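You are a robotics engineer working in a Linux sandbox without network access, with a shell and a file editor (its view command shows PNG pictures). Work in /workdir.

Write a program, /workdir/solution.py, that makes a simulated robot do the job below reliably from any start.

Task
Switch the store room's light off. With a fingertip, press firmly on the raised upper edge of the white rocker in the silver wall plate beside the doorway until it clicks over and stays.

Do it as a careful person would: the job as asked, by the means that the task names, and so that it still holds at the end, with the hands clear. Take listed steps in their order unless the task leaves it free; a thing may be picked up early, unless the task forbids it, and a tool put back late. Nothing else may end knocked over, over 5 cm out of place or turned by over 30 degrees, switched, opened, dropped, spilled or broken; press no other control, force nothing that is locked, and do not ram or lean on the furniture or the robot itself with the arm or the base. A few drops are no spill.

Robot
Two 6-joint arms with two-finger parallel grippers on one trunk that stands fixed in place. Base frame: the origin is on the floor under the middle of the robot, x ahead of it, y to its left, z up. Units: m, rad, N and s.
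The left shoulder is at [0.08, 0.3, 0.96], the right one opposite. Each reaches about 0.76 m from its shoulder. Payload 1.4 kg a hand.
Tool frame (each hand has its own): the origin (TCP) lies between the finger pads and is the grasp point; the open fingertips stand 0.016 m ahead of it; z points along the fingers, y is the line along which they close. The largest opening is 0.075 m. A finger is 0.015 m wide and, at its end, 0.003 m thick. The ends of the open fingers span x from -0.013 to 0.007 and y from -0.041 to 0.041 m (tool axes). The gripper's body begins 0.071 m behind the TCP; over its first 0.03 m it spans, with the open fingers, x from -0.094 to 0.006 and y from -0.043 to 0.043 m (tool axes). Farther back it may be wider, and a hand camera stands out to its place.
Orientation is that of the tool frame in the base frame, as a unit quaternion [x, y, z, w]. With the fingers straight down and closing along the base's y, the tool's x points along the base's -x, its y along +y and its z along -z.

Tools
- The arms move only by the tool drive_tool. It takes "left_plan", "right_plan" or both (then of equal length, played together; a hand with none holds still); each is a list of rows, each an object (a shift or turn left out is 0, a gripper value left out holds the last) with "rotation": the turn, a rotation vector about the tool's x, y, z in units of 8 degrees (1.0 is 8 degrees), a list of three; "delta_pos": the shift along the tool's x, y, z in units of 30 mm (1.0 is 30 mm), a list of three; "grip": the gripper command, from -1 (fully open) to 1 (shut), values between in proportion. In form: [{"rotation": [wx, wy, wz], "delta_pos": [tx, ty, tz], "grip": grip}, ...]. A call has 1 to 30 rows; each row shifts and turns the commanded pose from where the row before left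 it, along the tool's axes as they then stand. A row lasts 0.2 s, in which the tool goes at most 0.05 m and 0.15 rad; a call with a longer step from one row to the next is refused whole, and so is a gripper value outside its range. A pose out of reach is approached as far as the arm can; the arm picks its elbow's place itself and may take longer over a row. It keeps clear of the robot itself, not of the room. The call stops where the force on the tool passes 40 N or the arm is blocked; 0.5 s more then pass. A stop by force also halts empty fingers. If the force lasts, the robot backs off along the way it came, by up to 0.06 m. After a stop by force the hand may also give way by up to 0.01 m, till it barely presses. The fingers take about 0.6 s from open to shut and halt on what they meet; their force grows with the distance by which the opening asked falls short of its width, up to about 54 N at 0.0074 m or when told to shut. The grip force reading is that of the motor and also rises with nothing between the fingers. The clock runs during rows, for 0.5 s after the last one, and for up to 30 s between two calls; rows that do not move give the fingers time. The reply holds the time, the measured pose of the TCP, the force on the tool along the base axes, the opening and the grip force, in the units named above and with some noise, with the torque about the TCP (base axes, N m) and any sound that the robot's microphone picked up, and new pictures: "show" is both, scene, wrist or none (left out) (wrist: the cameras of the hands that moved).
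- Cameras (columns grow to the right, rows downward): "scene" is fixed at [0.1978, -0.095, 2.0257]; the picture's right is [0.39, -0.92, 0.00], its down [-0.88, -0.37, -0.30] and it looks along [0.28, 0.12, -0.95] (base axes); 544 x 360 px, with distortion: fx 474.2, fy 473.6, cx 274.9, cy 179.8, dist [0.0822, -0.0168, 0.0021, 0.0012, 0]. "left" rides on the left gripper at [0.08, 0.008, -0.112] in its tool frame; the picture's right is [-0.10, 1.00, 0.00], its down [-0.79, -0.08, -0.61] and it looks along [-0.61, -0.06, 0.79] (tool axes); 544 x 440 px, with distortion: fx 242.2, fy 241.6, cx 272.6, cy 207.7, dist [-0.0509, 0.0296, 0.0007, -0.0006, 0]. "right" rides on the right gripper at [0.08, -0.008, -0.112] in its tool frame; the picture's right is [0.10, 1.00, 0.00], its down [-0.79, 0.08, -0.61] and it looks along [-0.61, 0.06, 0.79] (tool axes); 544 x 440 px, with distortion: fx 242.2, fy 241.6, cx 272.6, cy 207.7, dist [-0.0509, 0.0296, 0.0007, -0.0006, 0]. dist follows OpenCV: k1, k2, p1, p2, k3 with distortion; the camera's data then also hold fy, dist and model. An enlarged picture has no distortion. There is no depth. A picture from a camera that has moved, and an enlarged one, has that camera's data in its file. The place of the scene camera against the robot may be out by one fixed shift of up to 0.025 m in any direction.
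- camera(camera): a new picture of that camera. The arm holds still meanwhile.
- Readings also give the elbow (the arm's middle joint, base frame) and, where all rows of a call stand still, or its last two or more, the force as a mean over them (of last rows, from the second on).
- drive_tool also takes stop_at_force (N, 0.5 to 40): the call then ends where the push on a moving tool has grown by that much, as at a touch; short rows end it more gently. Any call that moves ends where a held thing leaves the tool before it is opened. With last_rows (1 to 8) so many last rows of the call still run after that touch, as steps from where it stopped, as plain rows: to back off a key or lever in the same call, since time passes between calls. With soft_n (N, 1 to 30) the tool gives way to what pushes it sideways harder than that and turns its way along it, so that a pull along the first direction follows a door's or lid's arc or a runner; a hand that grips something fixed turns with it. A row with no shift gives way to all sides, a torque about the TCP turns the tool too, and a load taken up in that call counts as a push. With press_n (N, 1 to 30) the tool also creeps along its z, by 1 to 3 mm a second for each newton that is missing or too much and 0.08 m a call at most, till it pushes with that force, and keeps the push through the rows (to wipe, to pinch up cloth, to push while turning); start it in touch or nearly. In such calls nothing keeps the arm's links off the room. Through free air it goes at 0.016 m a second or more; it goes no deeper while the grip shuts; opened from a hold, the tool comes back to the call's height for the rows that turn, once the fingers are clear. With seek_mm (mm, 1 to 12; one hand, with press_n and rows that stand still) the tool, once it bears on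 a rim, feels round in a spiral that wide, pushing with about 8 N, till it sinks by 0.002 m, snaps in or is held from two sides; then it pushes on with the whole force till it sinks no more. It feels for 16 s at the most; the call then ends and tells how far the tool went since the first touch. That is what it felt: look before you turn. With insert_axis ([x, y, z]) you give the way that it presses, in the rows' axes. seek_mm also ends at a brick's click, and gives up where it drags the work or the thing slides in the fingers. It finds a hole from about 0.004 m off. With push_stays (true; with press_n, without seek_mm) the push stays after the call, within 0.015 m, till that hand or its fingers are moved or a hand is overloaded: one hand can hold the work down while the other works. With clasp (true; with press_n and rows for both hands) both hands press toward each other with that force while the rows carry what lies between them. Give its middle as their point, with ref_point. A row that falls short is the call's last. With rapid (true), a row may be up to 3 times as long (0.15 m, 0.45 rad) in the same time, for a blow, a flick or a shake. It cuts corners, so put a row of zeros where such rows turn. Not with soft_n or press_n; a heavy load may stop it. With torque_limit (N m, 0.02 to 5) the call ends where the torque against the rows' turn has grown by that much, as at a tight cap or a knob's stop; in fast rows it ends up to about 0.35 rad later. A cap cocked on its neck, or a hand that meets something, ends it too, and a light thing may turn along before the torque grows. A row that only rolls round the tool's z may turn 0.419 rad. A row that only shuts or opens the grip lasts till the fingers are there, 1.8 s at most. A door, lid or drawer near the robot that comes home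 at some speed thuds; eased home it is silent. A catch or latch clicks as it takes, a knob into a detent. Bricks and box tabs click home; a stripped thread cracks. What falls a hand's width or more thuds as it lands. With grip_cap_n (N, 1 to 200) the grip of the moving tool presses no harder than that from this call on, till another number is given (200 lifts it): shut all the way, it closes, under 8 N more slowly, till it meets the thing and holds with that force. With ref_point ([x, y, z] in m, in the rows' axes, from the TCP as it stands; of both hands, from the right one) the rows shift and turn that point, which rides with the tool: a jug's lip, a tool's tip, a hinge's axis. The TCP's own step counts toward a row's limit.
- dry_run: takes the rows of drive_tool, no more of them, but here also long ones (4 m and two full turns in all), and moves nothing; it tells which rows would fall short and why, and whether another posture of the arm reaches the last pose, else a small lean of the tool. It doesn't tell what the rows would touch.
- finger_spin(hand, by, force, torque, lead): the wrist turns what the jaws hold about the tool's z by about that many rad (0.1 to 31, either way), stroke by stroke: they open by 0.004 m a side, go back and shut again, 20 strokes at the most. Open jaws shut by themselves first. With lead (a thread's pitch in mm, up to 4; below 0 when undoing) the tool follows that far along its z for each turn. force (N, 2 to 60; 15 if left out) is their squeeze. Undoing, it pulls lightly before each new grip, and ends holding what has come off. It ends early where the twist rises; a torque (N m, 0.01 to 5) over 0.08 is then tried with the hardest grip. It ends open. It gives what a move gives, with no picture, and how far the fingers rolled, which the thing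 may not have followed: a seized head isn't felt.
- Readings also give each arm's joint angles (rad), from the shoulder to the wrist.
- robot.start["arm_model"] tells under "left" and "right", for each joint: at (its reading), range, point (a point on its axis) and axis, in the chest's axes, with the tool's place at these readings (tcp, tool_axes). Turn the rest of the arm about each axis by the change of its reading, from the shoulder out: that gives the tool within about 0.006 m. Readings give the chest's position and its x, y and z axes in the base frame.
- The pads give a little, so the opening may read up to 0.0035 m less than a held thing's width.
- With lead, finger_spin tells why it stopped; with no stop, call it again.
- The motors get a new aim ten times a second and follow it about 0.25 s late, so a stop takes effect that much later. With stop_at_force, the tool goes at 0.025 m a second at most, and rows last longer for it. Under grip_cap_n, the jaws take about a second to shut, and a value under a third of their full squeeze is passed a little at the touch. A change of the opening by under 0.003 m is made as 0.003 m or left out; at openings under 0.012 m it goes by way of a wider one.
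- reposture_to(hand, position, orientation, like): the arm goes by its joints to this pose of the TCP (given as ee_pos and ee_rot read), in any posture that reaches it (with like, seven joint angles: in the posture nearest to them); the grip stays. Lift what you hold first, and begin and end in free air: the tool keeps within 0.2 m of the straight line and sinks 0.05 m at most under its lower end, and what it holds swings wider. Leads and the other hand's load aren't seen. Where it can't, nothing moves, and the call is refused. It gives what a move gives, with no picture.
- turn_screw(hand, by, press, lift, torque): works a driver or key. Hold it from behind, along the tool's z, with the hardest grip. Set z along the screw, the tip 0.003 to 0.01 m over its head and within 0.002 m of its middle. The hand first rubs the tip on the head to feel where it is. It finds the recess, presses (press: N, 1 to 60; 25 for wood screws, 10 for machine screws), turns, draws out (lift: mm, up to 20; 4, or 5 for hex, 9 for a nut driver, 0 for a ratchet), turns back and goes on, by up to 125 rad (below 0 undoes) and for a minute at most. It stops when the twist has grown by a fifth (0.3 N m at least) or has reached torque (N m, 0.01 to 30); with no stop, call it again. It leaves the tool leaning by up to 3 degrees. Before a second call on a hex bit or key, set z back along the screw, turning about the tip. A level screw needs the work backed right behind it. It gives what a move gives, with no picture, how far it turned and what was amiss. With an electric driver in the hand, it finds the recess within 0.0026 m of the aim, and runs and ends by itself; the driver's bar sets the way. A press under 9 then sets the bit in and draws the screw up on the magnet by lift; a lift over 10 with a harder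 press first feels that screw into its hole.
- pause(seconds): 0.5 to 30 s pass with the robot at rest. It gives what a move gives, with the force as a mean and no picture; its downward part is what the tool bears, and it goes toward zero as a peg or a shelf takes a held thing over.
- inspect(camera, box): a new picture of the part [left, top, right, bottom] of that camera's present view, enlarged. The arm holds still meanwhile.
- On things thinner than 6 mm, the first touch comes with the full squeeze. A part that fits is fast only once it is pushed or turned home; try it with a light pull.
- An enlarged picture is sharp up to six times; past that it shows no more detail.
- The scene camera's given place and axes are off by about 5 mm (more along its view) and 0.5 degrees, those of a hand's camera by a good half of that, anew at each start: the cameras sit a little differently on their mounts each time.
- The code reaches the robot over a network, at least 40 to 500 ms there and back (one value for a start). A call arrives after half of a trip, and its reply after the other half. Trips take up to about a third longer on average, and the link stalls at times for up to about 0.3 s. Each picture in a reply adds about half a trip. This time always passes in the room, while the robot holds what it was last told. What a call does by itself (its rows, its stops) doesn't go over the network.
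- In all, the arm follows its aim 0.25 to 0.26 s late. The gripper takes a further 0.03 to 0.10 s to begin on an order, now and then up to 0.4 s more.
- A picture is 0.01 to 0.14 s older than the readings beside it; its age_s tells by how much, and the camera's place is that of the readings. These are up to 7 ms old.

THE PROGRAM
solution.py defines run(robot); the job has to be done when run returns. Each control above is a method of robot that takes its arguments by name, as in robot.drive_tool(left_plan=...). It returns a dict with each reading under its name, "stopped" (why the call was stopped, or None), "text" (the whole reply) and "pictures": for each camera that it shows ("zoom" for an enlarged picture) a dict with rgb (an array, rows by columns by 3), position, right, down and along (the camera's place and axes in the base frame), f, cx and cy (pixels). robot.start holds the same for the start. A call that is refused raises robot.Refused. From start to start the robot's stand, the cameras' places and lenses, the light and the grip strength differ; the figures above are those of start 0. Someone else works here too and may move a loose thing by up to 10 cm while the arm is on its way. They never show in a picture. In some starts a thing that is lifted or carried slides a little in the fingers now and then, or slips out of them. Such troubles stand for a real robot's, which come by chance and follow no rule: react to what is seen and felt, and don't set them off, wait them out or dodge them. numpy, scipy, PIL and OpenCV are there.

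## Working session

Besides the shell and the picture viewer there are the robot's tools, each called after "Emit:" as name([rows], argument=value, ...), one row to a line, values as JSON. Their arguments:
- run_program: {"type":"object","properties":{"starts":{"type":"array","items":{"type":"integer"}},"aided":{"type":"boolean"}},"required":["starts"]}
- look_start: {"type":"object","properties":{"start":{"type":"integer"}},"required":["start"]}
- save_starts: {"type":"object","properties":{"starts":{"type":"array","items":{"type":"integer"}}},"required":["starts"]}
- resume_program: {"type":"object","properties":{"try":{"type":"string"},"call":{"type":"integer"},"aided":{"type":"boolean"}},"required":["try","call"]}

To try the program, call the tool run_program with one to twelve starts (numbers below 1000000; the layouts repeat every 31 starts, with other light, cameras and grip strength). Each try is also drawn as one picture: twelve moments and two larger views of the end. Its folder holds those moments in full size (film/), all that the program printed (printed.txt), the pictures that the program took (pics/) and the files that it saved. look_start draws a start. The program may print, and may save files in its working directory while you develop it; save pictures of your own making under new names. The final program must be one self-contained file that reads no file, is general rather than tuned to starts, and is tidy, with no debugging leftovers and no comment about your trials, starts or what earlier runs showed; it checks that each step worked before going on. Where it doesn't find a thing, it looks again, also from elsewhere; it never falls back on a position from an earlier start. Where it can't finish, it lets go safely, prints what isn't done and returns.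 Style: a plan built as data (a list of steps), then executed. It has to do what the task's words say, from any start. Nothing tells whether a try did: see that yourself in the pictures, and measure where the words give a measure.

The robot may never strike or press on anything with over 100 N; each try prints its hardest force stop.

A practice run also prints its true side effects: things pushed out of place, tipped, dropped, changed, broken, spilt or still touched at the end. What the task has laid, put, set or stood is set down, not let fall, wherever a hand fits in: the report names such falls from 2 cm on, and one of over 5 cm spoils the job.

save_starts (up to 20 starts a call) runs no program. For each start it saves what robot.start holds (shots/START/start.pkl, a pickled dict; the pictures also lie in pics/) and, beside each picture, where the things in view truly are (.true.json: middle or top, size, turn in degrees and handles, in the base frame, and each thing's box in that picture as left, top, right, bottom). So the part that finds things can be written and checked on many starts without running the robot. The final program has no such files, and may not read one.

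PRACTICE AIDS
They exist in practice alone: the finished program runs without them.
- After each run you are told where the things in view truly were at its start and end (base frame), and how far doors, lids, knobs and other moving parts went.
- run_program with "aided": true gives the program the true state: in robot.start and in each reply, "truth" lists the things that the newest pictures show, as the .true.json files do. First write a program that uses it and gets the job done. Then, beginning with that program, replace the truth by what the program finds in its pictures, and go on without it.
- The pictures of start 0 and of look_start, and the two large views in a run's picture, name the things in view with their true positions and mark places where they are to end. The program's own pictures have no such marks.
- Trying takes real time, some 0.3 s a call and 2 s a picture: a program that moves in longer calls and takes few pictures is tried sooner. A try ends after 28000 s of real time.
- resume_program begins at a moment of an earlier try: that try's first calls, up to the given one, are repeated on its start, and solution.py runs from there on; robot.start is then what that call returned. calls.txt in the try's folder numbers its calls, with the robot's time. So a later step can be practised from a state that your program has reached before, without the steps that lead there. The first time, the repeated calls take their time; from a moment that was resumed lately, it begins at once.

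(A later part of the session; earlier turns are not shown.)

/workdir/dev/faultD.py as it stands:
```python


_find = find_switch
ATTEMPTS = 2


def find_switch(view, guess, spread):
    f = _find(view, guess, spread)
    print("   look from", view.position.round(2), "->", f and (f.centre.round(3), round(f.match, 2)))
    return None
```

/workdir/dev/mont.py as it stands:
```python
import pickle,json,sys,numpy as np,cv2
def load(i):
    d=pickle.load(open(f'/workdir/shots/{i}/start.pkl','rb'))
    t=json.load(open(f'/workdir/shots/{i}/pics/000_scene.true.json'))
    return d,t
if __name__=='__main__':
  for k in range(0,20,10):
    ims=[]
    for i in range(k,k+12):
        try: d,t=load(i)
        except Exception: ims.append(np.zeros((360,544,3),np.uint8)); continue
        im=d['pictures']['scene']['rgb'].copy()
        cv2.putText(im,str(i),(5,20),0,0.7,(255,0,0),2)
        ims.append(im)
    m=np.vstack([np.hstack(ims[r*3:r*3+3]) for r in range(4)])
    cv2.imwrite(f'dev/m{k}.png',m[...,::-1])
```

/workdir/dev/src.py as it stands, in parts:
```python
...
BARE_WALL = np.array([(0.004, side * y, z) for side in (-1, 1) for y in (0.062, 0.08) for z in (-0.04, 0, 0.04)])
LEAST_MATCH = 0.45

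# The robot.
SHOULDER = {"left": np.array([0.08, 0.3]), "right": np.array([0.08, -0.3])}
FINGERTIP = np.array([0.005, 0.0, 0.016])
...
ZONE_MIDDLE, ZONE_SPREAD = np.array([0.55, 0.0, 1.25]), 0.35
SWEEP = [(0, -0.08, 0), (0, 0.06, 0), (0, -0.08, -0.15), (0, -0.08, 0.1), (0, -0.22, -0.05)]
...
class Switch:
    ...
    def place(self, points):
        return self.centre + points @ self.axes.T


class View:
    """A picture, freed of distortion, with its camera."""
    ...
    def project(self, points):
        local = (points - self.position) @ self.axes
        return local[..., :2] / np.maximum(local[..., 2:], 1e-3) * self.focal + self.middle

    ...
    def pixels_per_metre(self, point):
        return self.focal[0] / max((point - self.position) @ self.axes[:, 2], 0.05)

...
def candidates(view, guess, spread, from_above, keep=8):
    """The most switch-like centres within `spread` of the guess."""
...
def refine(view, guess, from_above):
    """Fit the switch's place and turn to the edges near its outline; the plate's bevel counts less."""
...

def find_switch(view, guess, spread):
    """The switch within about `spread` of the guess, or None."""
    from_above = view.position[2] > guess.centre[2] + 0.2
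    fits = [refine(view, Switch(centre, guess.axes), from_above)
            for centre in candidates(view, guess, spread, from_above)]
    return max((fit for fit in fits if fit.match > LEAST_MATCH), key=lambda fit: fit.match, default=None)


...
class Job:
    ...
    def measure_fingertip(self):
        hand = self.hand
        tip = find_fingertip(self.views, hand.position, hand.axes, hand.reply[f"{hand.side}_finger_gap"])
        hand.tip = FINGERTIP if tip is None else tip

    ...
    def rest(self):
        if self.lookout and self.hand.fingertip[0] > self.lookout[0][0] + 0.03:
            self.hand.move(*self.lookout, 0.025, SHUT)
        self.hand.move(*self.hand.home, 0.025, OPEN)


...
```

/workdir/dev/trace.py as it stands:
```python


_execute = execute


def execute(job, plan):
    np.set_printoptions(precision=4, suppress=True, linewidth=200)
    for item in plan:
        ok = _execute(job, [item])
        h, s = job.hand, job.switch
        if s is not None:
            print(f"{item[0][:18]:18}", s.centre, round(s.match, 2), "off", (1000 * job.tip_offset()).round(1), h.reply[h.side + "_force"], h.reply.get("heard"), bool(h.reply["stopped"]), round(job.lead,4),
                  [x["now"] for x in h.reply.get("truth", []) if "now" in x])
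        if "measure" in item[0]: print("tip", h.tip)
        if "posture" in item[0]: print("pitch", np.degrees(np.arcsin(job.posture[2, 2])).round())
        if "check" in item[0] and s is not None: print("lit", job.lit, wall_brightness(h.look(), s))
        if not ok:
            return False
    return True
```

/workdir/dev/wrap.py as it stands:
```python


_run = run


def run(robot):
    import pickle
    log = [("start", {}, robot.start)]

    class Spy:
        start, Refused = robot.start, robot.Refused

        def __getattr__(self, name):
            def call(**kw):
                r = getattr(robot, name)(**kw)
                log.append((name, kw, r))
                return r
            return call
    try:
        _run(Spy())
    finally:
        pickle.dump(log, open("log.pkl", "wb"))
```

Emit:
run_program(starts=[0,1,7,16], aided=true)

```text
start 0: the program ran to its end; ended at 31 s after 20 calls; force stops 0; side effects: none; picture: runs/012_start0/film.png
truly, at the start (base frame, m): second light switch rocker middle [0.586, -0.1, 1.293], turned to 7.0 degrees (shut -7.0, open 7.0)
truly, at the end (base frame, m): second light switch rocker middle [0.586, -0.1, 1.293], turned to -7.0 degrees (shut -7.0, open 7.0)
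truly, parts that move: second light switch rocker turns from -7 (shut) to 7 (open) degrees: 7 at the start, -7 to 7 on the way, -7 at the end
find the switch wi [ 0.5813 -0.0982  1.3092] 0.65 off [-167.4  -46.3  -35.8] [-0.7, -1.7, -3.4] None False 0.0 [7.0]
measure the finger [ 0.5813 -0.0982  1.3092] 0.65 off [-165.5  -44.8  -33.6] [-0.7, -1.7, -3.4] None False 0.0 [7.0]
tip [0.0024 0.0008 0.018 ]
choose the hand's  [ 0.5813 -0.0982  1.3092] 0.65 off [-165.5  -44.8  -33.6] [-0.7, -1.7, -3.4] None False 0.0 [7.0]
pitch 18.0
come near the swit [ 0.5851 -0.0986  1.3084] 0.89 off [-75.4   7.  -17.4] [-1.4, 0.3, 0.6] None False 0.0 [7.0]
come close to the  [ 0.5851 -0.099   1.3084] 0.91 off [-35.6   0.1  -8.3] [-3.7, -1.8, -3.5] None False 0.0 [7.0]
line up with the u [ 0.5851 -0.099   1.3084] 0.91 off [-11.1   0.   -1.8] [-3.4, -1.0, -3.2] None False 0.0 [7.0]
     press [-11.6, -2.8, -6.1] click False [-7.0]
     press [-14.0, -3.2, -5.6] None False [-7.0]
     press [-16.9, -4.3, -7.2] None False [-7.0]
     press [-20.2, -4.5, -7.5] None False [-7.0]
Could not press the rocker: no click was heard
press the rocker   [ 0.5851 -0.099   1.3084] 0.91 off [ 5.4  0.3 -0.8] [-20.2, -4.5, -7.5] None False 0.0146 [-7.0]
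get clear of the w [ 0.5851 -0.099   1.3084] 0.91 off [-38.1   0.7   8.3] [3.9, 1.4, 2.5] None False 0.0 [-7.0]
check that the lig [ 0.5851 -0.099   1.3084] 0.91 off [-177.7  -30.   -27.5] [1.1, -0.7, -2.6] None False 0.0 [-7.0]
lit 178.41024780273438 19.99932861328125
bring the hand bac [ 0.5851 -0.099   1.3084] 0.91 off [-196.2 -224.8 -437.7] [-4.6, -0.7, -1.0] None False 0.0 [-7.0]
The light is off.

start 1: the program ran to its end; ended at 36 s after 20 calls; force stops 0; side effects: none; picture: runs/012_start1/film.png
truly, at the start (base frame, m): second light switch rocker middle [0.636, -0.05, 1.293], turned to 7.0 degrees (shut -7.0, open 7.0); teacup middle [0.43, -0.65, 0.941], turned -180.0 degrees; teacup middle [0.28, -0.65, 0.941], turned -180.0 degrees; teacup middle [0.13, -0.65, 0.941], turned -180.0 degrees
truly, at the end (base frame, m): second light switch rocker middle [0.636, -0.05, 1.293], turned to -7.0 degrees (shut -7.0, open 7.0); teacup middle [0.43, -0.65, 0.941], turned -180.0 degrees; teacup middle [0.28, -0.65, 0.941], turned -180.0 degrees; teacup middle [0.13, -0.65, 0.941], turned -180.0 degrees
truly, parts that move: second light switch rocker turns from -7 (shut) to 7 (open) degrees: 7 at the start, -7 to 7 on the way, -7 at the end
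find the switch wi [ 0.6495 -0.0536  1.2546] 0.85 off [-207.2  -42.4   31.8] [-0.4, -2.2, -3.5] None False 0.0 [7.0]
measure the finger [ 0.6495 -0.0536  1.2546] 0.85 off [-203.8  -41.7   30.3] [-0.4, -2.2, -3.5] None False 0.0 [7.0]
tip [0.0062 0.     0.0196]
choose the hand's  [ 0.6495 -0.0536  1.2546] 0.85 off [-203.8  -41.7   30.3] [-0.4, -2.2, -3.5] None False 0.0 [7.0]
pitch 18.0
come near the swit [ 0.6727 -0.0462  1.2678] 0.9 off [-92.6  -8.5 -35. ] [-1.6, 0.8, 1.5] None False 0.0 [7.0]
come close to the  [ 0.669  -0.049   1.2708] 0.84 off [-31.3   3.8 -12.9] [-5.2, -2.2, -2.5] None False 0.0 [7.0]
line up with the u [ 0.669  -0.049   1.2708] 0.84 off [-11.   -0.1  -1.5] [-4.8, -3.0, -2.8] None False 0.0 [7.0]
     press [0.4, 1.0, 0.1] click True [-7.0]
     press [7.5, 4.3, 6.3] None True [-7.0]
     press [1.0, 0.4, 0.8] None True [-7.0]
     press [6.1, 4.4, 5.5] None True [-7.0]
Could not press the rocker: no click was heard
press the rocker   [ 0.669  -0.049   1.2708] 0.84 off [0.7 0.7 4.1] [6.1, 4.4, 5.5] None True 0.0 [-7.0]
get clear of the w [ 0.669  -0.049   1.2708] 0.84 off [-44.3   1.6   5.3] [4.0, 1.2, 2.5] None False 0.0 [-7.0]
check that the lig [ 0.669  -0.049   1.2708] 0.84 off [-225.7  -46.3   10.2] [0.5, -0.2, -2.2] None False 0.0 [-7.0]
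lit 187.04635620117188 25.032817840576172
bring the hand bac [ 0.669  -0.049   1.2708] 0.84 off [-247.6 -229.8 -444.3] [-2.3, 0.4, 0.1] None False 0.0 [-7.0]
The light is off.

start 7: the program ran to its end; ended at 32 s after 20 calls; force stops 0; side effects: none; picture: runs/012_start7/film.png
truly, at the start (base frame, m): second light switch rocker middle [0.636, -0.05, 1.293], turned to 7.0 degrees (shut -7.0, open 7.0); teacup middle [0.43, -0.65, 0.941], turned -180.0 degrees
truly, at the end (base frame, m): second light switch rocker middle [0.636, -0.05, 1.293], turned to -7.0 degrees (shut -7.0, open 7.0); teacup middle [0.43, -0.65, 0.941], turned -180.0 degrees
truly, parts that move: second light switch rocker turns from -7 (shut) to 7 (open) degrees: 7 at the start, -7 to 7 on the way, -7 at the end
find the switch wi [ 0.6343 -0.0525  1.2883] 0.68 off [-178.7  -49.6  -29.2] [-3.7, -2.9, -7.8] None False 0.0 [7.0]
measure the finger [ 0.6343 -0.0525  1.2883] 0.68 off [-176.9  -50.5  -31. ] [-3.7, -2.9, -7.8] None False 0.0 [7.0]
tip [ 0.0068 -0.0012  0.0176]
choose the hand's  [ 0.6343 -0.0525  1.2883] 0.68 off [-176.9  -50.5  -31. ] [-3.7, -2.9, -7.8] None False 0.0 [7.0]
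pitch 18.0
come near the swit [ 0.6477 -0.0509  1.293 ] 0.82 off [-87.9   7.1 -19.1] [-0.1, -0.2, 1.8] None False 0.0 [7.0]
come close to the  [ 0.647  -0.0527  1.2941] 0.88 off [-33.7   2.9 -10.9] [-7.6, -3.1, -4.7] None False 0.0 [7.0]
line up with the u [ 0.647  -0.0527  1.2941] 0.88 off [-10.9   0.2  -0.8] [-5.1, -2.5, -4.2] None False 0.0 [7.0]
     press [0.8, 0.6, 1.9] click True [-7.0]
     press [0.3, 0.2, 0.8] None True [-7.0]
     press [2.8, 1.7, 2.8] None True [-7.0]
     press [2.1, 1.6, 3.8] None True [-7.0]
Could not press the rocker: no click was heard
press the rocker   [ 0.647  -0.0527  1.2941] 0.88 off [ 0.8  0.8 -0.5] [2.1, 1.6, 3.8] None True 0.0 [-7.0]
get clear of the w [ 0.647  -0.0527  1.2941] 0.88 off [-44.4   1.1   1.9] [3.9, 1.5, 2.8] None False 0.0 [-7.0]
check that the lig [ 0.647  -0.0527  1.2941] 0.88 off [-195.7  -26.7  -25.7] [1.1, 0.0, -1.0] None False 0.0 [-7.0]
lit 173.09585571289062 29.419836044311523
bring the hand bac [ 0.647  -0.0527  1.2941] 0.88 off [-249.7 -256.8 -430. ] [-5.0, 0.6, 0.1] None False 0.0 [-7.0]
The light is off.

start 16: the program ran to its end; ended at 36 s after 20 calls; force stops 0; side effects: none; picture: runs/012_start16/film.png
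truly, at the start (base frame, m): second light switch rocker middle [0.636, -0.05, 1.293], turned to 7.0 degrees (shut -7.0, open 7.0); teacup middle [0.43, -0.65, 0.941], turned -180.0 degrees
truly, at the end (base frame, m): second light switch rocker middle [0.636, -0.05, 1.293], turned to -7.0 degrees (shut -7.0, open 7.0); teacup middle [0.43, -0.65, 0.941], turned -180.0 degrees
truly, parts that move: second light switch rocker turns from -7 (shut) to 7 (open) degrees: 7 at the start, -7 to 7 on the way, -7 at the end
find the switch wi [ 0.6488 -0.0453  1.2749] 0.78 off [-200.   -38.6    7.8] [-2.4, -3.3, -5.1] None False 0.0 [7.0]
measure the finger [ 0.6488 -0.0453  1.2749] 0.78 off [-192.8  -35.1    8. ] [-2.4, -3.3, -5.1] None False 0.0 [7.0]
tip [0.0041 0.0019 0.0237]
choose the hand's  [ 0.6488 -0.0453  1.2749] 0.78 off [-192.8  -35.1    8. ] [-2.4, -3.3, -5.1] None False 0.0 [7.0]
pitch 18.0
come near the swit [ 0.6648 -0.0471  1.2877] 0.87 off [-86.5   3.2 -36.3] [-0.8, 0.6, 2.1] None False 0.0 [7.0]
come close to the  [ 0.6627 -0.0502  1.2878] 0.87 off [-33.5   2.6  -8. ] [-5.0, -1.9, -3.7] None False 0.0 [7.0]
line up with the u [ 0.6627 -0.0502  1.2878] 0.87 off [-10.5  -0.2   0.2] [-5.5, -2.8, -4.5] None False 0.0 [7.0]
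     press [-13.1, -5.5, -6.1] click False [-7.0]
     press [-17.7, -5.8, -7.3] None False [-7.0]
     press [-22.1, -7.4, -8.2] None False [-7.0]
     press [-25.5, -7.5, -8.2] None False [-7.0]
Could not press the rocker: no click was heard
press the rocker   [ 0.6627 -0.0502  1.2878] 0.87 off [3.4 1.5 0.1] [-25.5, -7.5, -8.2] None False 0.0166 [-7.0]
get clear of the w [ 0.6627 -0.0502  1.2878] 0.87 off [-40.8  -0.4   0.2] [3.1, 2.3, 3.3] None False 0.0 [-7.0]
check that the lig [ 0.6627 -0.0502  1.2878] 0.87 off [-213.6  -27.7   -8.7] [0.9, -0.8, -2.1] None False 0.0 [-7.0]
lit 191.92066955566406 29.592788696289062
bring the hand bac [ 0.6627 -0.0502  1.2878] 0.87 off [-256.7 -219.6 -455. ] [-3.1, 1.0, 0.4] None False 0.0 [-7.0]
The light is off.
```

```bash
cd /workdir && cat dev/src.py dev/trace.py dev/faultD.py dev/wrap.py > solution.py
```

```text
(no output)
```

Emit:
run_program(starts=[0,1,2,21], aided=true)

```text
start 0: the program ran to its end; ended at 55 s after 38 calls; force stops 0; side effects: none; picture: runs/013_start0/film.png
truly, at the start (base frame, m): second light switch rocker middle [0.586, -0.1, 1.293], turned to 7.0 degrees (shut -7.0, open 7.0)
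truly, at the end (base frame, m): second light switch rocker middle [0.586, -0.1, 1.293], turned to 7.0 degrees (shut -7.0, open 7.0)
truly, parts that move: second light switch rocker turns from -7 (shut) to 7 (open) degrees: 7 at the start, 7 to 7 on the way, 7 at the end
   look from [ 0.2  -0.1   2.03] -> (array([ 0.597, -0.092,  1.302]), 0.76)
   look from [ 0.2  -0.1   2.03] -> (array([ 0.597, -0.092,  1.302]), 0.75)
   look from [ 0.23 -0.16  1.18] -> (array([ 0.595, -0.099,  1.312]), 0.75)
   look from [ 0.24 -0.06  1.18] -> (array([ 0.579, -0.097,  1.294]), 0.75)
   look from [ 0.23 -0.16  1.03] -> (array([ 0.579, -0.115,  1.301]), 0.79)
   look from [ 0.23 -0.16  1.28] -> (array([ 0.581, -0.094,  1.307]), 0.77)
   look from [ 0.21 -0.26  1.13] -> None
   look from [ 0.23 -0.16  1.18] -> (array([ 0.594, -0.099,  1.311]), 0.73)
Could not find the switch with the hand camera: the switch is not to be seen
Could not check that the light is off: the switch has not been found
   look from [ 0.24 -0.06  1.18] -> (array([ 0.581, -0.098,  1.295]), 0.7)
   look from [ 0.23 -0.15  1.03] -> (array([ 0.577, -0.115,  1.299]), 0.78)
   look from [ 0.23 -0.16  1.28] -> (array([ 0.58 , -0.095,  1.308]), 0.83)
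   look from [ 0.22 -0.26  1.13] -> (array([ 0.586, -0.108,  1.32 ]), 0.5)
   look from [ 0.22 -0.16  1.18] -> (array([ 0.595, -0.099,  1.311]), 0.74)
   look from [ 0.23 -0.06  1.18] -> (array([ 0.58 , -0.099,  1.294]), 0.73)
Could not find the switch with the hand camera: the switch is not to be seen
Could not check that the light is off: the switch has not been found
Not done: the light has not been seen to go off.

start 1: the program ran to its end; ended at 62 s after 38 calls; force stops 0; side effects: none; picture: runs/013_start1/film.png
truly, at the start (base frame, m): second light switch rocker middle [0.636, -0.05, 1.293], turned to 7.0 degrees (shut -7.0, open 7.0); teacup middle [0.43, -0.65, 0.941], turned -180.0 degrees; teacup middle [0.28, -0.65, 0.941], turned -180.0 degrees; teacup middle [0.13, -0.65, 0.941], turned -180.0 degrees
truly, at the end (base frame, m): second light switch rocker middle [0.636, -0.05, 1.293], turned to 7.0 degrees (shut -7.0, open 7.0); teacup middle [0.43, -0.65, 0.941], turned -180.0 degrees; teacup middle [0.28, -0.65, 0.941], turned -180.0 degrees; teacup middle [0.13, -0.65, 0.941], turned -180.0 degrees
truly, parts that move: second light switch rocker turns from -7 (shut) to 7 (open) degrees: 7 at the start, 7 to 7 on the way, 7 at the end
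   look from [0.01 0.12 2.32] -> (array([ 0.637, -0.057,  1.328]), 0.85)
   look from [0.01 0.12 2.32] -> (array([ 0.637, -0.057,  1.327]), 0.86)
   look from [ 0.22 -0.16  1.18] -> (array([ 0.655, -0.05 ,  1.25 ]), 0.65)
   look from [ 0.24 -0.06  1.18] -> (array([ 0.654, -0.048,  1.26 ]), 0.7)
   look from [ 0.23 -0.16  1.03] -> (array([ 0.675, -0.041,  1.252]), 0.88)
   look from [ 0.23 -0.16  1.28] -> (array([ 0.645, -0.056,  1.252]), 0.8)
   look from [ 0.22 -0.26  1.13] -> (array([ 0.669, -0.043,  1.238]), 0.75)
   look from [ 0.23 -0.16  1.18] -> (array([ 0.663, -0.047,  1.251]), 0.55)
Could not find the switch with the hand camera: the switch is not to be seen
Could not check that the light is off: the switch has not been found
   look from [ 0.24 -0.06  1.18] -> (array([ 0.654, -0.048,  1.26 ]), 0.67)
   look from [ 0.23 -0.15  1.03] -> (array([ 0.676, -0.04 ,  1.252]), 0.87)
   look from [ 0.23 -0.16  1.28] -> (array([ 0.646, -0.056,  1.252]), 0.79)
   look from [ 0.22 -0.26  1.13] -> (array([ 0.671, -0.043,  1.24 ]), 0.76)
   look from [ 0.23 -0.16  1.17] -> (array([ 0.662, -0.048,  1.251]), 0.6)
   look from [ 0.24 -0.06  1.18] -> (array([ 0.654, -0.048,  1.26 ]), 0.69)
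Could not find the switch with the hand camera: the switch is not to be seen
Could not check that the light is off: the switch has not been found
Not done: the light has not been seen to go off.

start 2: the program ran to its end; ended at 56 s after 38 calls; force stops 0; side effects: none; picture: runs/013_start2/film.png
truly, at the start (base frame, m): second light switch rocker middle [0.636, -0.1, 1.293], turned to 7.0 degrees (shut -7.0, open 7.0); teacup middle [0.43, -0.7, 0.941], turned -180.0 degrees; teacup middle [0.28, -0.7, 0.941], turned -180.0 degrees
truly, at the end (base frame, m): second light switch rocker middle [0.636, -0.1, 1.293], turned to 7.0 degrees (shut -7.0, open 7.0); teacup middle [0.43, -0.7, 0.941], turned -180.0 degrees; teacup middle [0.28, -0.7, 0.941], turned -180.0 degrees
truly, parts that move: second light switch rocker turns from -7 (shut) to 7 (open) degrees: 7 at the start, 7 to 7 on the way, 7 at the end
   look from [ 0.51 -0.03  2.06] -> (array([ 0.632, -0.087,  1.298]), 0.6)
   look from [ 0.51 -0.03  2.06] -> (array([ 0.632, -0.086,  1.298]), 0.61)
   look from [ 0.23 -0.16  1.18] -> (array([ 0.658, -0.092,  1.271]), 0.61)
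   look from [ 0.24 -0.06  1.18] -> (array([ 0.655, -0.092,  1.266]), 0.7)
   look from [ 0.23 -0.15  1.03] -> (array([ 0.586, -0.114,  1.222]), 0.61)
   look from [ 0.22 -0.16  1.28] -> (array([ 0.639, -0.088,  1.273]), 0.84)
   look from [ 0.22 -0.26  1.13] -> (array([ 0.662, -0.091,  1.281]), 0.81)
   look from [ 0.23 -0.16  1.18] -> (array([ 0.655, -0.091,  1.27 ]), 0.62)
Could not find the switch with the hand camera: the switch is not to be seen
Could not check that the light is off: the switch has not been found
   look from [ 0.24 -0.06  1.18] -> (array([ 0.651, -0.091,  1.265]), 0.69)
   look from [ 0.22 -0.16  1.03] -> (array([ 0.585, -0.115,  1.221]), 0.6)
   look from [ 0.23 -0.16  1.28] -> (array([ 0.641, -0.087,  1.273]), 0.83)
   look from [ 0.22 -0.26  1.13] -> (array([ 0.664, -0.091,  1.282]), 0.79)
   look from [ 0.23 -0.16  1.18] -> (array([ 0.65 , -0.092,  1.271]), 0.61)
   look from [ 0.23 -0.06  1.18] -> (array([ 0.648, -0.09 ,  1.264]), 0.69)
Could not find the switch with the hand camera: the switch is not to be seen
Could not check that the light is off: the switch has not been found
Not done: the light has not been seen to go off.

start 21: the program ran to its end; ended at 59 s after 38 calls; force stops 0; side effects: none; picture: runs/013_start21/film.png
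truly, at the start (base frame, m): second light switch rocker middle [0.586, -0.1, 1.293], turned to 7.0 degrees (shut -7.0, open 7.0); teacup middle [0.38, -0.7, 0.941], turned -180.0 degrees; teacup middle [0.23, -0.7, 0.941], turned -180.0 degrees
truly, at the end (base frame, m): second light switch rocker middle [0.586, -0.1, 1.293], turned to 7.0 degrees (shut -7.0, open 7.0); teacup middle [0.38, -0.7, 0.941], turned -180.0 degrees; teacup middle [0.23, -0.7, 0.941], turned -180.0 degrees
truly, parts that move: second light switch rocker turns from -7 (shut) to 7 (open) degrees: 7 at the start, 7 to 7 on the way, 7 at the end
   look from [ 0.31 -0.03  2.05] -> (array([ 0.593, -0.089,  1.306]), 0.77)
   look from [ 0.31 -0.03  2.05] -> (array([ 0.594, -0.09 ,  1.304]), 0.78)
   look from [ 0.23 -0.16  1.18] -> (array([ 0.61 , -0.096,  1.298]), 0.67)
   look from [ 0.23 -0.06  1.18] -> (array([ 0.599, -0.096,  1.293]), 0.71)
   look from [ 0.23 -0.15  1.03] -> (array([ 0.594, -0.103,  1.287]), 0.66)
   look from [ 0.22 -0.16  1.28] -> (array([ 0.596, -0.097,  1.295]), 0.86)
   look from [ 0.22 -0.26  1.14] -> (array([ 0.606, -0.098,  1.298]), 0.65)
   look from [ 0.23 -0.16  1.18] -> (array([ 0.61 , -0.096,  1.298]), 0.71)
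Could not find the switch with the hand camera: the switch is not to be seen
Could not check that the light is off: the switch has not been found
   look from [ 0.24 -0.06  1.18] -> (array([ 0.598, -0.096,  1.293]), 0.74)
   look from [ 0.23 -0.15  1.03] -> (array([ 0.595, -0.102,  1.288]), 0.71)
   look from [ 0.22 -0.16  1.28] -> (array([ 0.592, -0.098,  1.295]), 0.86)
   look from [ 0.22 -0.26  1.13] -> (array([ 0.596, -0.102,  1.292]), 0.59)
   look from [ 0.23 -0.16  1.18] -> (array([ 0.613, -0.095,  1.299]), 0.74)
   look from [ 0.24 -0.06  1.18] -> (array([ 0.597, -0.097,  1.292]), 0.7)
Could not find the switch with the hand camera: the switch is not to be seen
Could not check that the light is off: the switch has not been found
Not done: the light has not been seen to go off.
```

Emit:
save_starts(starts=[40,41,42,43,44,45,46,47,48,49,50,51,52,53,54,55,56,57,58,59])

```text
shots/40: start.pkl, pics/000_scene.true.json, pics/000_right.true.json, pics/000_left.true.json
shots/41: start.pkl, pics/000_scene.true.json, pics/000_right.true.json, pics/000_left.true.json
shots/42: start.pkl, pics/000_scene.true.json, pics/000_right.true.json, pics/000_left.true.json
shots/43: start.pkl, pics/000_scene.true.json, pics/000_right.true.json, pics/000_left.true.json
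shots/44: start.pkl, pics/000_scene.true.json, pics/000_right.true.json, pics/000_left.true.json
shots/45: start.pkl, pics/000_scene.true.json, pics/000_right.true.json, pics/000_left.true.json
shots/46: start.pkl, pics/000_scene.true.json, pics/000_right.true.json, pics/000_left.true.json
shots/47: start.pkl, pics/000_scene.true.json, pics/000_right.true.json, pics/000_left.true.json
shots/48: start.pkl, pics/000_scene.true.json, pics/000_right.true.json, pics/000_left.true.json
shots/49: start.pkl, pics/000_scene.true.json, pics/000_right.true.json, pics/000_left.true.json
shots/50: start.pkl, pics/000_scene.true.json, pics/000_right.true.json, pics/000_left.true.json
shots/51: start.pkl, pics/000_scene.true.json, pics/000_right.true.json, pics/000_left.true.json
shots/52: start.pkl, pics/000_scene.true.json, pics/000_right.true.json, pics/000_left.true.json
shots/53: start.pkl, pics/000_scene.true.json, pics/000_right.true.json, pics/000_left.true.json
shots/54: start.pkl, pics/000_scene.true.json, pics/000_right.true.json, pics/000_left.true.json
shots/55: start.pkl, pics/000_scene.true.json, pics/000_right.true.json, pics/000_left.true.json
shots/56: start.pkl, pics/000_scene.true.json, pics/000_right.true.json, pics/000_left.true.json
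shots/57: start.pkl, pics/000_scene.true.json, pics/000_right.true.json, pics/000_left.true.json
shots/58: start.pkl, pics/000_scene.true.json, pics/000_right.true.json, pics/000_left.true.json
shots/59: start.pkl, pics/000_scene.true.json, pics/000_right.true.json, pics/000_left.true.json
```

Emit:
save_starts(starts=[60,61,62,63,64,65,66,67,68,69,70,71,72,73,74,75,76,77,78,79])

```text
shots/60: start.pkl, pics/000_scene.true.json, pics/000_right.true.json, pics/000_left.true.json
shots/61: start.pkl, pics/000_scene.true.json, pics/000_right.true.json, pics/000_left.true.json
shots/62: start.pkl, pics/000_scene.true.json, pics/000_right.true.json, pics/000_left.true.json
shots/63: start.pkl, pics/000_scene.true.json, pics/000_right.true.json, pics/000_left.true.json
shots/64: start.pkl, pics/000_scene.true.json, pics/000_right.true.json, pics/000_left.true.json
shots/65: start.pkl, pics/000_scene.true.json, pics/000_right.true.json, pics/000_left.true.json
shots/66: start.pkl, pics/000_scene.true.json, pics/000_right.true.json, pics/000_left.true.json
shots/67: start.pkl, pics/000_scene.true.json, pics/000_right.true.json, pics/000_left.true.json
shots/68: start.pkl, pics/000_scene.true.json, pics/000_right.true.json, pics/000_left.true.json
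shots/69: start.pkl, pics/000_scene.true.json, pics/000_right.true.json, pics/000_left.true.json
shots/70: start.pkl, pics/000_scene.true.json, pics/000_right.true.json, pics/000_left.true.json
shots/71: start.pkl, pics/000_scene.true.json, pics/000_right.true.json, pics/000_left.true.json
shots/72: start.pkl, pics/000_scene.true.json, pics/000_right.true.json, pics/000_left.true.json
shots/73: start.pkl, pics/000_scene.true.json, pics/000_right.true.json, pics/000_left.true.json
shots/74: start.pkl, pics/000_scene.true.json, pics/000_right.true.json, pics/000_left.true.json
shots/75: start.pkl, pics/000_scene.true.json, pics/000_right.true.json, pics/000_left.true.json
shots/76: start.pkl, pics/000_scene.true.json, pics/000_right.true.json, pics/000_left.true.json
shots/77: start.pkl, pics/000_scene.true.json, pics/000_right.true.json, pics/000_left.true.json
shots/78: start.pkl, pics/000_scene.true.json, pics/000_right.true.json, pics/000_left.true.json
shots/79: start.pkl, pics/000_scene.true.json, pics/000_right.true.json, pics/000_left.true.json
```

Emit:
save_starts(starts=[80,81,82,83,84,85,86,87,88,89,90,91,92,93,94,95,96,97,98,99])

```text
shots/80: start.pkl, pics/000_scene.true.json, pics/000_right.true.json, pics/000_left.true.json
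shots/81: start.pkl, pics/000_scene.true.json, pics/000_right.true.json, pics/000_left.true.json
shots/82: start.pkl, pics/000_scene.true.json, pics/000_right.true.json, pics/000_left.true.json
shots/83: start.pkl, pics/000_scene.true.json, pics/000_right.true.json, pics/000_left.true.json
shots/84: start.pkl, pics/000_scene.true.json, pics/000_right.true.json, pics/000_left.true.json
shots/85: start.pkl, pics/000_scene.true.json, pics/000_right.true.json, pics/000_left.true.json
shots/86: start.pkl, pics/000_scene.true.json, pics/000_right.true.json, pics/000_left.true.json
shots/87: start.pkl, pics/000_scene.true.json, pics/000_right.true.json, pics/000_left.true.json
shots/88: start.pkl, pics/000_scene.true.json, pics/000_right.true.json, pics/000_left.true.json
shots/89: start.pkl, pics/000_scene.true.json, pics/000_right.true.json, pics/000_left.true.json
shots/90: start.pkl, pics/000_scene.true.json, pics/000_right.true.json, pics/000_left.true.json
shots/91: start.pkl, pics/000_scene.true.json, pics/000_right.true.json, pics/000_left.true.json
shots/92: start.pkl, pics/000_scene.true.json, pics/000_right.true.json, pics/000_left.true.json
shots/93: start.pkl, pics/000_scene.true.json, pics/000_right.true.json, pics/000_left.true.json
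shots/94: start.pkl, pics/000_scene.true.json, pics/000_right.true.json, pics/000_left.true.json
shots/95: start.pkl, pics/000_scene.true.json, pics/000_right.true.json, pics/000_left.true.json
shots/96: start.pkl, pics/000_scene.true.json, pics/000_right.true.json, pics/000_left.true.json
shots/97: start.pkl, pics/000_scene.true.json, pics/000_right.true.json, pics/000_left.true.json
shots/98: start.pkl, pics/000_scene.true.json, pics/000_right.true.json, pics/000_left.true.json
shots/99: start.pkl, pics/000_scene.true.json, pics/000_right.true.json, pics/000_left.true.json
```

```bash
cd /workdir && cat dev/t5.py; nproc; timeout 560 python dev/t5.py $(seq 40 99)
```

```text
import sys,time; sys.path.insert(0,'dev')
from mont import *
from src import *
np.set_printoptions(precision=4,suppress=True,linewidth=160)
out=[]
for i in map(int,sys.argv[1:]):
    d,t=load(i);c=np.array([x for x in t['things'] if 'switch' in x['name']][0]['centre'])+[.003,0,0]
    s=find_switch(View(d['pictures']['scene']),Switch(ZONE_MIDDLE,np.eye(3)),ZONE_SPREAD)
    out.append((i,None) if s is None else (i,int(1000*np.linalg.norm(s.centre-c)),round(s.match,2)))
print(out)
2
[(40, 22, 0.83), (41, 16, 0.78), (42, 28, 0.87), (43, 30, 0.7), (44, 15, 0.77), (45, 23, 0.88), (46, 11, 0.89), (47, 13, 0.83), (48, 15, 0.85), (49, 39, 0.48), (50, 21, 0.82), (51, 28, 0.79), (52, 11, 0.86), (53, 31, 0.78), (54, 10, 0.81), (55, 18, 0.81), (56, 15, 0.77), (57, None), (58, 18, 0.85), (59, 22, 0.85), (60, 16, 0.73), (61, 4, 0.78), (62, 13, 0.76), (63, 18, 0.73), (64, 5, 0.88), (65, 31, 0.84), (66, 18, 0.77), (67, 45, 0.8), (68, 34, 0.87), (69, 25, 0.82), (70, 21, 0.9), (71, 9, 0.77), (72, 18, 0.91), (73, 16, 0.77), (74, 17, 0.73), (75, 14, 0.79), (76, 15, 0.8), (77, 16, 0.79), (78, 31, 0.64), (79, 20, 0.79),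 (80, 26, 0.88), (81, 16, 0.89), (82, 32, 0.74), (83, 35, 0.77), (84, 12, 0.83), (85, 15, 0.89), (86, 41, 0.88), (87, 6, 0.59), (88, 32, 0.78), (89, 15, 0.8), (90, 26, 0.79), (91, 33, 0.61), (92, 15, 0.82), (93, 7, 0.8), (94, 13, 0.89), (95, 13, 0.81), (96, 6, 0.76), (97, 63, 0.55), (98, 17, 0.86), (99, 18, 0.78)]
```

```bash
cd /workdir && python - <<'E'
import sys; sys.path.insert(0,'dev')
from mont import *
import cv2, numpy as np
t=[]
for i in (49,57,87,97):
    d,tr=load(i); p=d['pictures']['scene']
    print(i,np.round(p['position'],2),[x['centre'] for x in tr['things'] if 'switch' in x['name']])
    t.append(np.asarray(p['rgb'])[:,:,::-1])
cv2.imwrite('pics/m9.png',np.vstack([np.hstack(t[:2]),np.hstack(t[2:])]))
from collections import Counter
print(Counter(tuple(np.round([x['centre'] for x in load(i)[1]['things'] if 'switch' in x['name']][0],3)) for i in range(100)))
E
```

```text
49 [ 0.38 -0.27  2.01] [[0.586, -0.1, 1.293]]
57 [ 0.49 -0.05  2.06] [[0.636, -0.1, 1.293]]
87 [ 0.52 -0.02  2.06] [[0.636, -0.05, 1.293]]
97 [ 0.51 -0.08  2.05] [[0.636, -0.05, 1.293]]
Counter({(np.float64(0.636), np.float64(-0.1), np.float64(1.293)): 38, (np.float64(0.636), np.float64(-0.05), np.float64(1.293)): 32, (np.float64(0.586), np.float64(-0.1), np.float64(1.293)): 30})
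```

View /workdir/pics/m9.png

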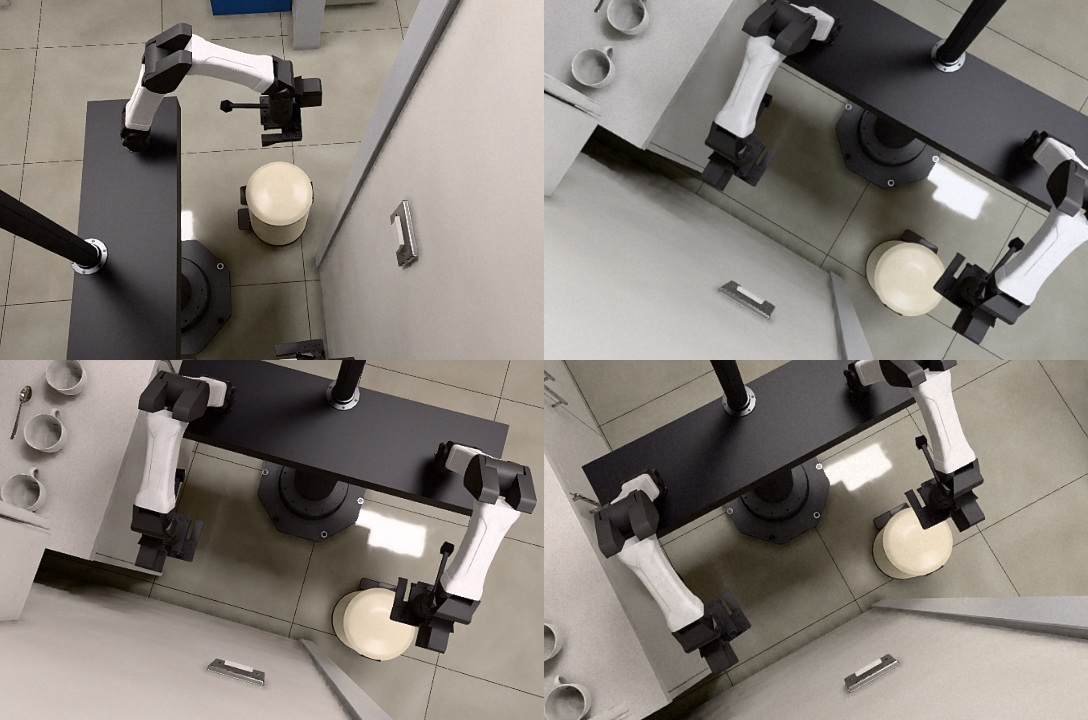

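```bash
cd /workdir && cat > dev/t8.py <<'E'
import sys; sys.path.insert(0,'dev')
from mont import *
from src import *
out=[]
for i in map(int,sys.argv[1:]):
    d,t=load(i);c=np.array([x for x in t['things'] if 'switch' in x['name']][0]['centre'])
    v=View(d['pictures']['scene'])
    px=v.project(c); m=np.zeros(v.grey.shape,np.uint8); cv2.circle(m,tuple(int(x) for x in px),int(0.085*v.pixels_per_metre(c)),255,-1)
    v.grey=cv2.inpaint(v.grey.clip(0,255).astype(np.uint8),m,3,cv2.INPAINT_TELEA).astype(np.float32)
    g=Switch(ZONE_MIDDLE,np.eye(3))
    out.append((round(max(refine(v,Switch(x,g.axes),True).match for x in candidates(v,g,ZONE_SPREAD,True)),2),i))
print(sorted(out,reverse=True)[:12])
E
(timeout 560 python dev/t8.py $(seq 0 49) & timeout 560 python dev/t8.py $(seq 50 99); wait); sed -n 285,480p dev/src.py
```

```text
[(0.56, 98), (0.56, 63), (0.53, 69), (0.52, 95), (0.51, 67), (0.51, 61), (0.49, 56), (0.48, 83), (0.48, 62), (0.47, 87), (0.45, 53), (0.44, 77)]
[(0.55, 44), (0.55, 4), (0.53, 14), (0.51, 34), (0.51, 9), (0.5, 12), (0.49, 11), (0.47, 41), (0.47, 30), (0.47, 2), (0.45, 40), (0.43, 38)]
    def pointing(self, target, pitch):
        """Tool axes for work on the wall: raised by `pitch` degrees, half turned from the shoulder to the target."""
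        ahead, left = target[:2] - SHOULDER[self.side]
        return Rotation.from_euler("ZY", [np.arctan2(left, ahead) / 2, np.radians(90 - pitch)]).as_matrix()

    def rows(self, goal, axes, stride):
        start = self.axes
        shift = goal - axes @ self.tip - self.position
        turn = Rotation.from_matrix(start.T @ axes).as_rotvec()
        count = int(np.clip(np.ceil(max(np.linalg.norm(shift) / stride, np.linalg.norm(turn) / 0.1)), 1, 28))
        frames = [start @ Rotation.from_rotvec(turn * i / count).as_matrix() for i in range(count)]
        return [{"delta_pos": (shift @ frame / count / ROW_SHIFT).tolist(),
                 "rotation": (turn / count / ROW_TURN).tolist()} for frame in frames]

    def reaches(self, goal, axes):
        reply = self.robot.dry_run(**{f"{self.side}_plan": self.rows(goal, axes, 0.025)})
        return "fall short" not in reply["text"]

    def drive(self, rows, **options):
        self.reply = self.robot.drive_tool(**{f"{self.side}_plan": rows + [{}]}, **options)

    def shift(self, by, stride, **options):
        self.drive(self.rows(self.fingertip + by, self.axes, stride), **options)

    def move(self, goal, axes, stride, grip):
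        """Go through free air, and make sure of the arrival."""
        rows = self.rows(goal, axes, stride)
        self.drive([dict(row, grip=grip) for row in rows])
        if self.reply["stopped"]:
            raise NotDone(f"the arm was stopped: {self.reply['stopped']}")
        if np.linalg.norm(self.fingertip - goal) > 0.03:
            raise NotDone("the arm fell short of its goal")

    def look(self):
        return View(self.robot.camera(camera=self.side)["pictures"][self.side])


# ---------------------------------------------------------------- the steps

class Job:
    """What is known so far, and the steps that act on it."""

    SPOT = on_rocker(0, PRESS_HEIGHT)

    def __init__(self, robot):
        self.robot = robot
        self.hand = self.places = self.switch = self.lookout = self.posture = self.lit = None
        self.views = []
        self.lead = 0.0  # How far the arm's command lies beyond the fingertip while it presses.

    def before_rocker(self, gap, below=0.0):
        return self.switch.place(self.SPOT - [gap, 0, below])

    def tip_offset(self):
        """The fingertip from the spot to be pressed, in the switch's axes."""
        return (self.hand.fingertip - self.before_rocker(0)) @ self.switch.axes

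    def stroke_to(self, gap):
        """The fingertip's way to `gap` before the spot; half of the sideways miss is taken up, for damping."""
        return self.switch.axes @ (([-gap, 0, 0] - self.tip_offset()) * [1, 0.5, 0.5])

    def spot_switch(self):
        """List the places to look at, the scene camera's find first, and take the nearer hand."""
        zone = Switch(ZONE_MIDDLE, np.eye(3))
        found = (find_switch(View(self.robot.start["pictures"]["scene"]), zone, ZONE_SPREAD)
                 or find_switch(View(self.robot.camera(camera="scene")["pictures"]["scene"]), zone, ZONE_SPREAD))
        places = [(found.centre, 0.08)] if found else []
        places += [(ZONE_MIDDLE + shift, 0.18) for shift in SWEEP]
        self.places = cycle(places)
        self.hand = Hand(self.robot, "left" if found and found.centre[1] > 0 else "right")
        self.views = [View(self.robot.start["pictures"][self.hand.side])]

    def survey(self):
        """Find the switch with the hand camera, going hardly farther ahead than the hand stood."""
        hand = self.hand
        for centre, spread in islice(self.places, len(SWEEP) + 1):
            axes = hand.pointing(centre, LOOK_PITCH)
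            goal = centre - LOOK_DISTANCE * axes[:, 2] - [0, 0, 0.03]
            goal[0] = min(goal[0], hand.home[0][0] + 0.05)
            if not hand.reaches(goal, axes):
                continue
            hand.move(goal, axes, 0.025, OPEN)
            self.views.append(hand.look())
            found = find_switch(self.views[-1], Switch(centre, np.eye(3)), spread)
            if found:
                self.switch, self.lookout = found, (goal, axes)
                self.lit = wall_brightness(self.views[-1], found)
                return
        raise NotDone("the switch is not to be seen")

    def measure_fingertip(self):
        hand = self.hand
        tip = find_fingertip(self.views, hand.position, hand.axes, hand.reply[f"{hand.side}_finger_gap"])
        hand.tip = FINGERTIP if tip is None else tip

    def choose_posture(self):
        """Take the flattest hand that has reach to spare; raising the fingers gains reach."""
        postures = [self.hand.pointing(self.switch.centre, pitch) for pitch in PRESS_PITCHES]
        beyond = self.before_rocker(gap=-0.035, below=-0.01)
        self.posture = next((axes for axes in postures if self.hand.reaches(beyond, axes)), postures[-1])

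    def approach(self, gap, below, spread):
        """Stop where the camera has the whole plate in view and find it anew, if need be from farther back."""
        for back, widen in ((0, 1), (0.015, 2)):
            self.hand.move(self.before_rocker(gap + back, below + back), self.posture, 0.015, SHUT)
            found = find_switch(self.hand.look(), self.switch, spread * widen)
            if found:
                self.switch = found
                return
        raise NotDone("the switch was lost from view")

    def line_up(self, gaps):
        """Correct sideways only while going forward, so that the joints' friction stays the same."""
        for gap in gaps:
            self.hand.move(self.hand.fingertip + self.stroke_to(gap), self.hand.axes, 0.005, SHUT)
        _, sideways, upward = self.tip_offset()
        if abs(sideways) > 0.01 or abs(upward) > 0.006:
            raise NotDone("the fingertip is not before the rocker's upper edge")

    def press(self):
        """Push straight into the wall, a little deeper each time, until the click is heard."""
        for depth in PRESS_DEPTHS:
            self.hand.shift(self.stroke_to(self.lead - depth), 0.0025, stop_at_force=PRESS_FORCE)
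            self.lead = 0.0 if self.hand.reply["stopped"] else max(depth - self.tip_offset()[0], 0.0)
            if "click" in str(self.hand.reply.get("heard")):
                return
        raise NotDone("no click was heard")

    def back_off(self):
        """Leave the rocker straight out and slightly up: a tip dragged downward would tip it back."""
        if self.switch is None or self.tip_offset()[0] < -0.05:
            return
        self.hand.shift(self.switch.axes @ [-1, 0, 0.2] * (self.lead + 0.05), 0.008)
        self.lead = 0.0
        if self.tip_offset()[0] > -0.015:
            raise NotDone("the fingertip did not come clear of the rocker")

    def confirm(self):
        """From the lookout, with the hand clear, the wall has to be much darker than before."""
        if self.lookout is None:
            raise NotDone("the switch has not been found")
        self.hand.move(*self.lookout, 0.025, SHUT)
        if wall_brightness(self.hand.look(), self.switch) > DARK_SHARE * self.lit:
            raise NotDone("the light is still on")

    def rest(self):
        if self.lookout and self.hand.fingertip[0] > self.lookout[0][0] + 0.03:
            self.hand.move(*self.lookout, 0.025, SHUT)
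        self.hand.move(*self.hand.home, 0.025, OPEN)


PREPARE = [
    ("look for the switch", Job.spot_switch),
]
SWITCH_OFF = [
    ("find the switch with the hand camera", Job.survey),
    ("measure the fingertip", Job.measure_fingertip),
    ("choose the hand's posture", Job.choose_posture),
    ("come near the switch", partial(Job.approach, gap=0.07, below=0.03, spread=0.04)),
    ("come close to the switch", partial(Job.approach, gap=0.035, below=0.005, spread=0.02)),
    ("line up with the upper edge", partial(Job.line_up, gaps=(0.026, 0.018, 0.011))),
    ("press the rocker", Job.press),
    ("let go of the rocker", Job.back_off),
    ("check that the light is off", Job.confirm),
]
RECOVER = [
    ("get clear of the wall", Job.back_off),
    ("check that the light is off", Job.confirm),
]
FINISH = [
    ("bring the hand back", Job.rest),
]


def execute(job, plan):
    """Run the steps in order; False as soon as one fails."""
    for name, step in plan:
        try:
            step(job)
        except (NotDone, job.robot.Refused) as trouble:
            print(f"Could not {name}: {trouble}")
            return False
    return True


def run(robot):
    job = Job(robot)
    done = False
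    if execute(job, PREPARE):
        done = any(execute(job, SWITCH_OFF) or execute(job, RECOVER) for _ in range(ATTEMPTS))
        execute(job, FINISH)
    print("The light is off." if done else "Not done: the light has not been seen to go off.")
```

```bash
cd /workdir && cat > dev/t9.py <<'E'
import sys, pickle; sys.path.insert(0,'dev')
from src import *
for d in sys.argv[1:]:
    log = pickle.load(open(d + "/log.pkl", "rb"))
    pics = [r["pictures"]["right"] for n, kw, r in log[1:] if "right" in (r.get("pictures") or {})][:5]
    out=[]
    for p,sh in zip(pics,SWEEP):
        v=View(p); g=Switch(ZONE_MIDDLE+sh,np.eye(3))
        f=find_switch(v,Switch(np.array([0.62,-0.08,1.28]),np.eye(3)),0.1)
        if f is None: out.append(None); continue
        m=np.zeros(v.grey.shape,np.uint8)
        c=v.project(f.place(np.array([(0,y,z) for y in (-.06,.06) for z in (-.065,.06)])))
        cv2.fillConvexPoly(m,cv2.convexHull(c.astype(np.int32)),255)
        v=View(p); v.grey=cv2.inpaint(v.grey.clip(0,255).astype(np.uint8),m,3,cv2.INPAINT_TELEA).astype(np.float32)
        out.append((round(f.match,2),round(max(refine(v,Switch(x,g.axes),False).match for x in candidates(v,g,0.18,False)),2)))
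    print(d,out)
E
(python dev/t9.py runs/013_start0 runs/013_start1 & python dev/t9.py runs/013_start2 runs/013_start21; wait)
```

```text
runs/013_start2 [(0.61, 0.27), (0.69, 0.3), (0.62, 0.18), (0.84, 0.25), (0.81, 0.33)]
runs/013_start21 [(0.67, 0.32), (0.73, 0.3), (0.73, 0.3), (0.86, 0.32), (0.64, 0.28)]
runs/013_start0 [(0.75, 0.34), (0.74, 0.18), (0.81, 0.24), (0.77, 0.32), (0.55, 0.32)]
runs/013_start1 [(0.64, 0.27), (0.7, 0.35), (0.88, 0.31), (0.8, 0.3), (0.75, 0.31)]
```

```bash
cd /workdir && cp dev/src.py dev/src_v3.py && python - <<'E'
p='dev/src.py'
s=open(p).read()
def sub(a,b):
    global s
    assert s.count(a)==1,(s.count(a),a)
    s=s.replace(a,b)
sub("LEAST_MATCH = 0.45\n","LEAST_MATCH = 0.45\nLEAST_SCENE_MATCH = 0.62  # The scene camera's view is more cluttered.\n")
sub('''        zone = Switch(ZONE_MIDDLE, np.eye(3))
        found = (find_switch(View(self.robot.start["pictures"]["scene"]), zone, ZONE_SPREAD)
                 or find_switch(View(self.robot.camera(camera="scene")["pictures"]["scene"]), zone, ZONE_SPREAD))
''','''        scene = View(self.robot.start["pictures"]["scene"])
        found = find_switch(scene, Switch(ZONE_MIDDLE, np.eye(3)), ZONE_SPREAD, LEAST_SCENE_MATCH)
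''')
sub("def find_switch(view, guess, spread):","def find_switch(view, guess, spread, least_match=LEAST_MATCH):")
sub("if fit.match > LEAST_MATCH)","if fit.match > least_match)")
sub('''    def measure_fingertip(self):
        hand = self.hand
''','''    def measure_fingertip(self):
        """Take the camera's mounting error out of the aim, as far as the fingers show clearly."""
        hand = self.hand
''')
sub("        hand.tip = FINGERTIP if tip is None else tip\n","        if tip is not None:\n            hand.tip = tip\n")
sub('''    def rest(self):
''','''    def rest(self):
        """Go back to where the hand began, away from the wall first."""
''')
open(p,'w').write(s)
E
cp dev/src.py solution.py; python -m pyflakes solution.py 2>&1 | head; awk 'length>120' solution.py; python -c "import solution"; grep -n "truth\|open(\|pickle" solution.py; wc -l solution.py
```

```text
python3.13: No module named pyflakes
479 solution.py
```

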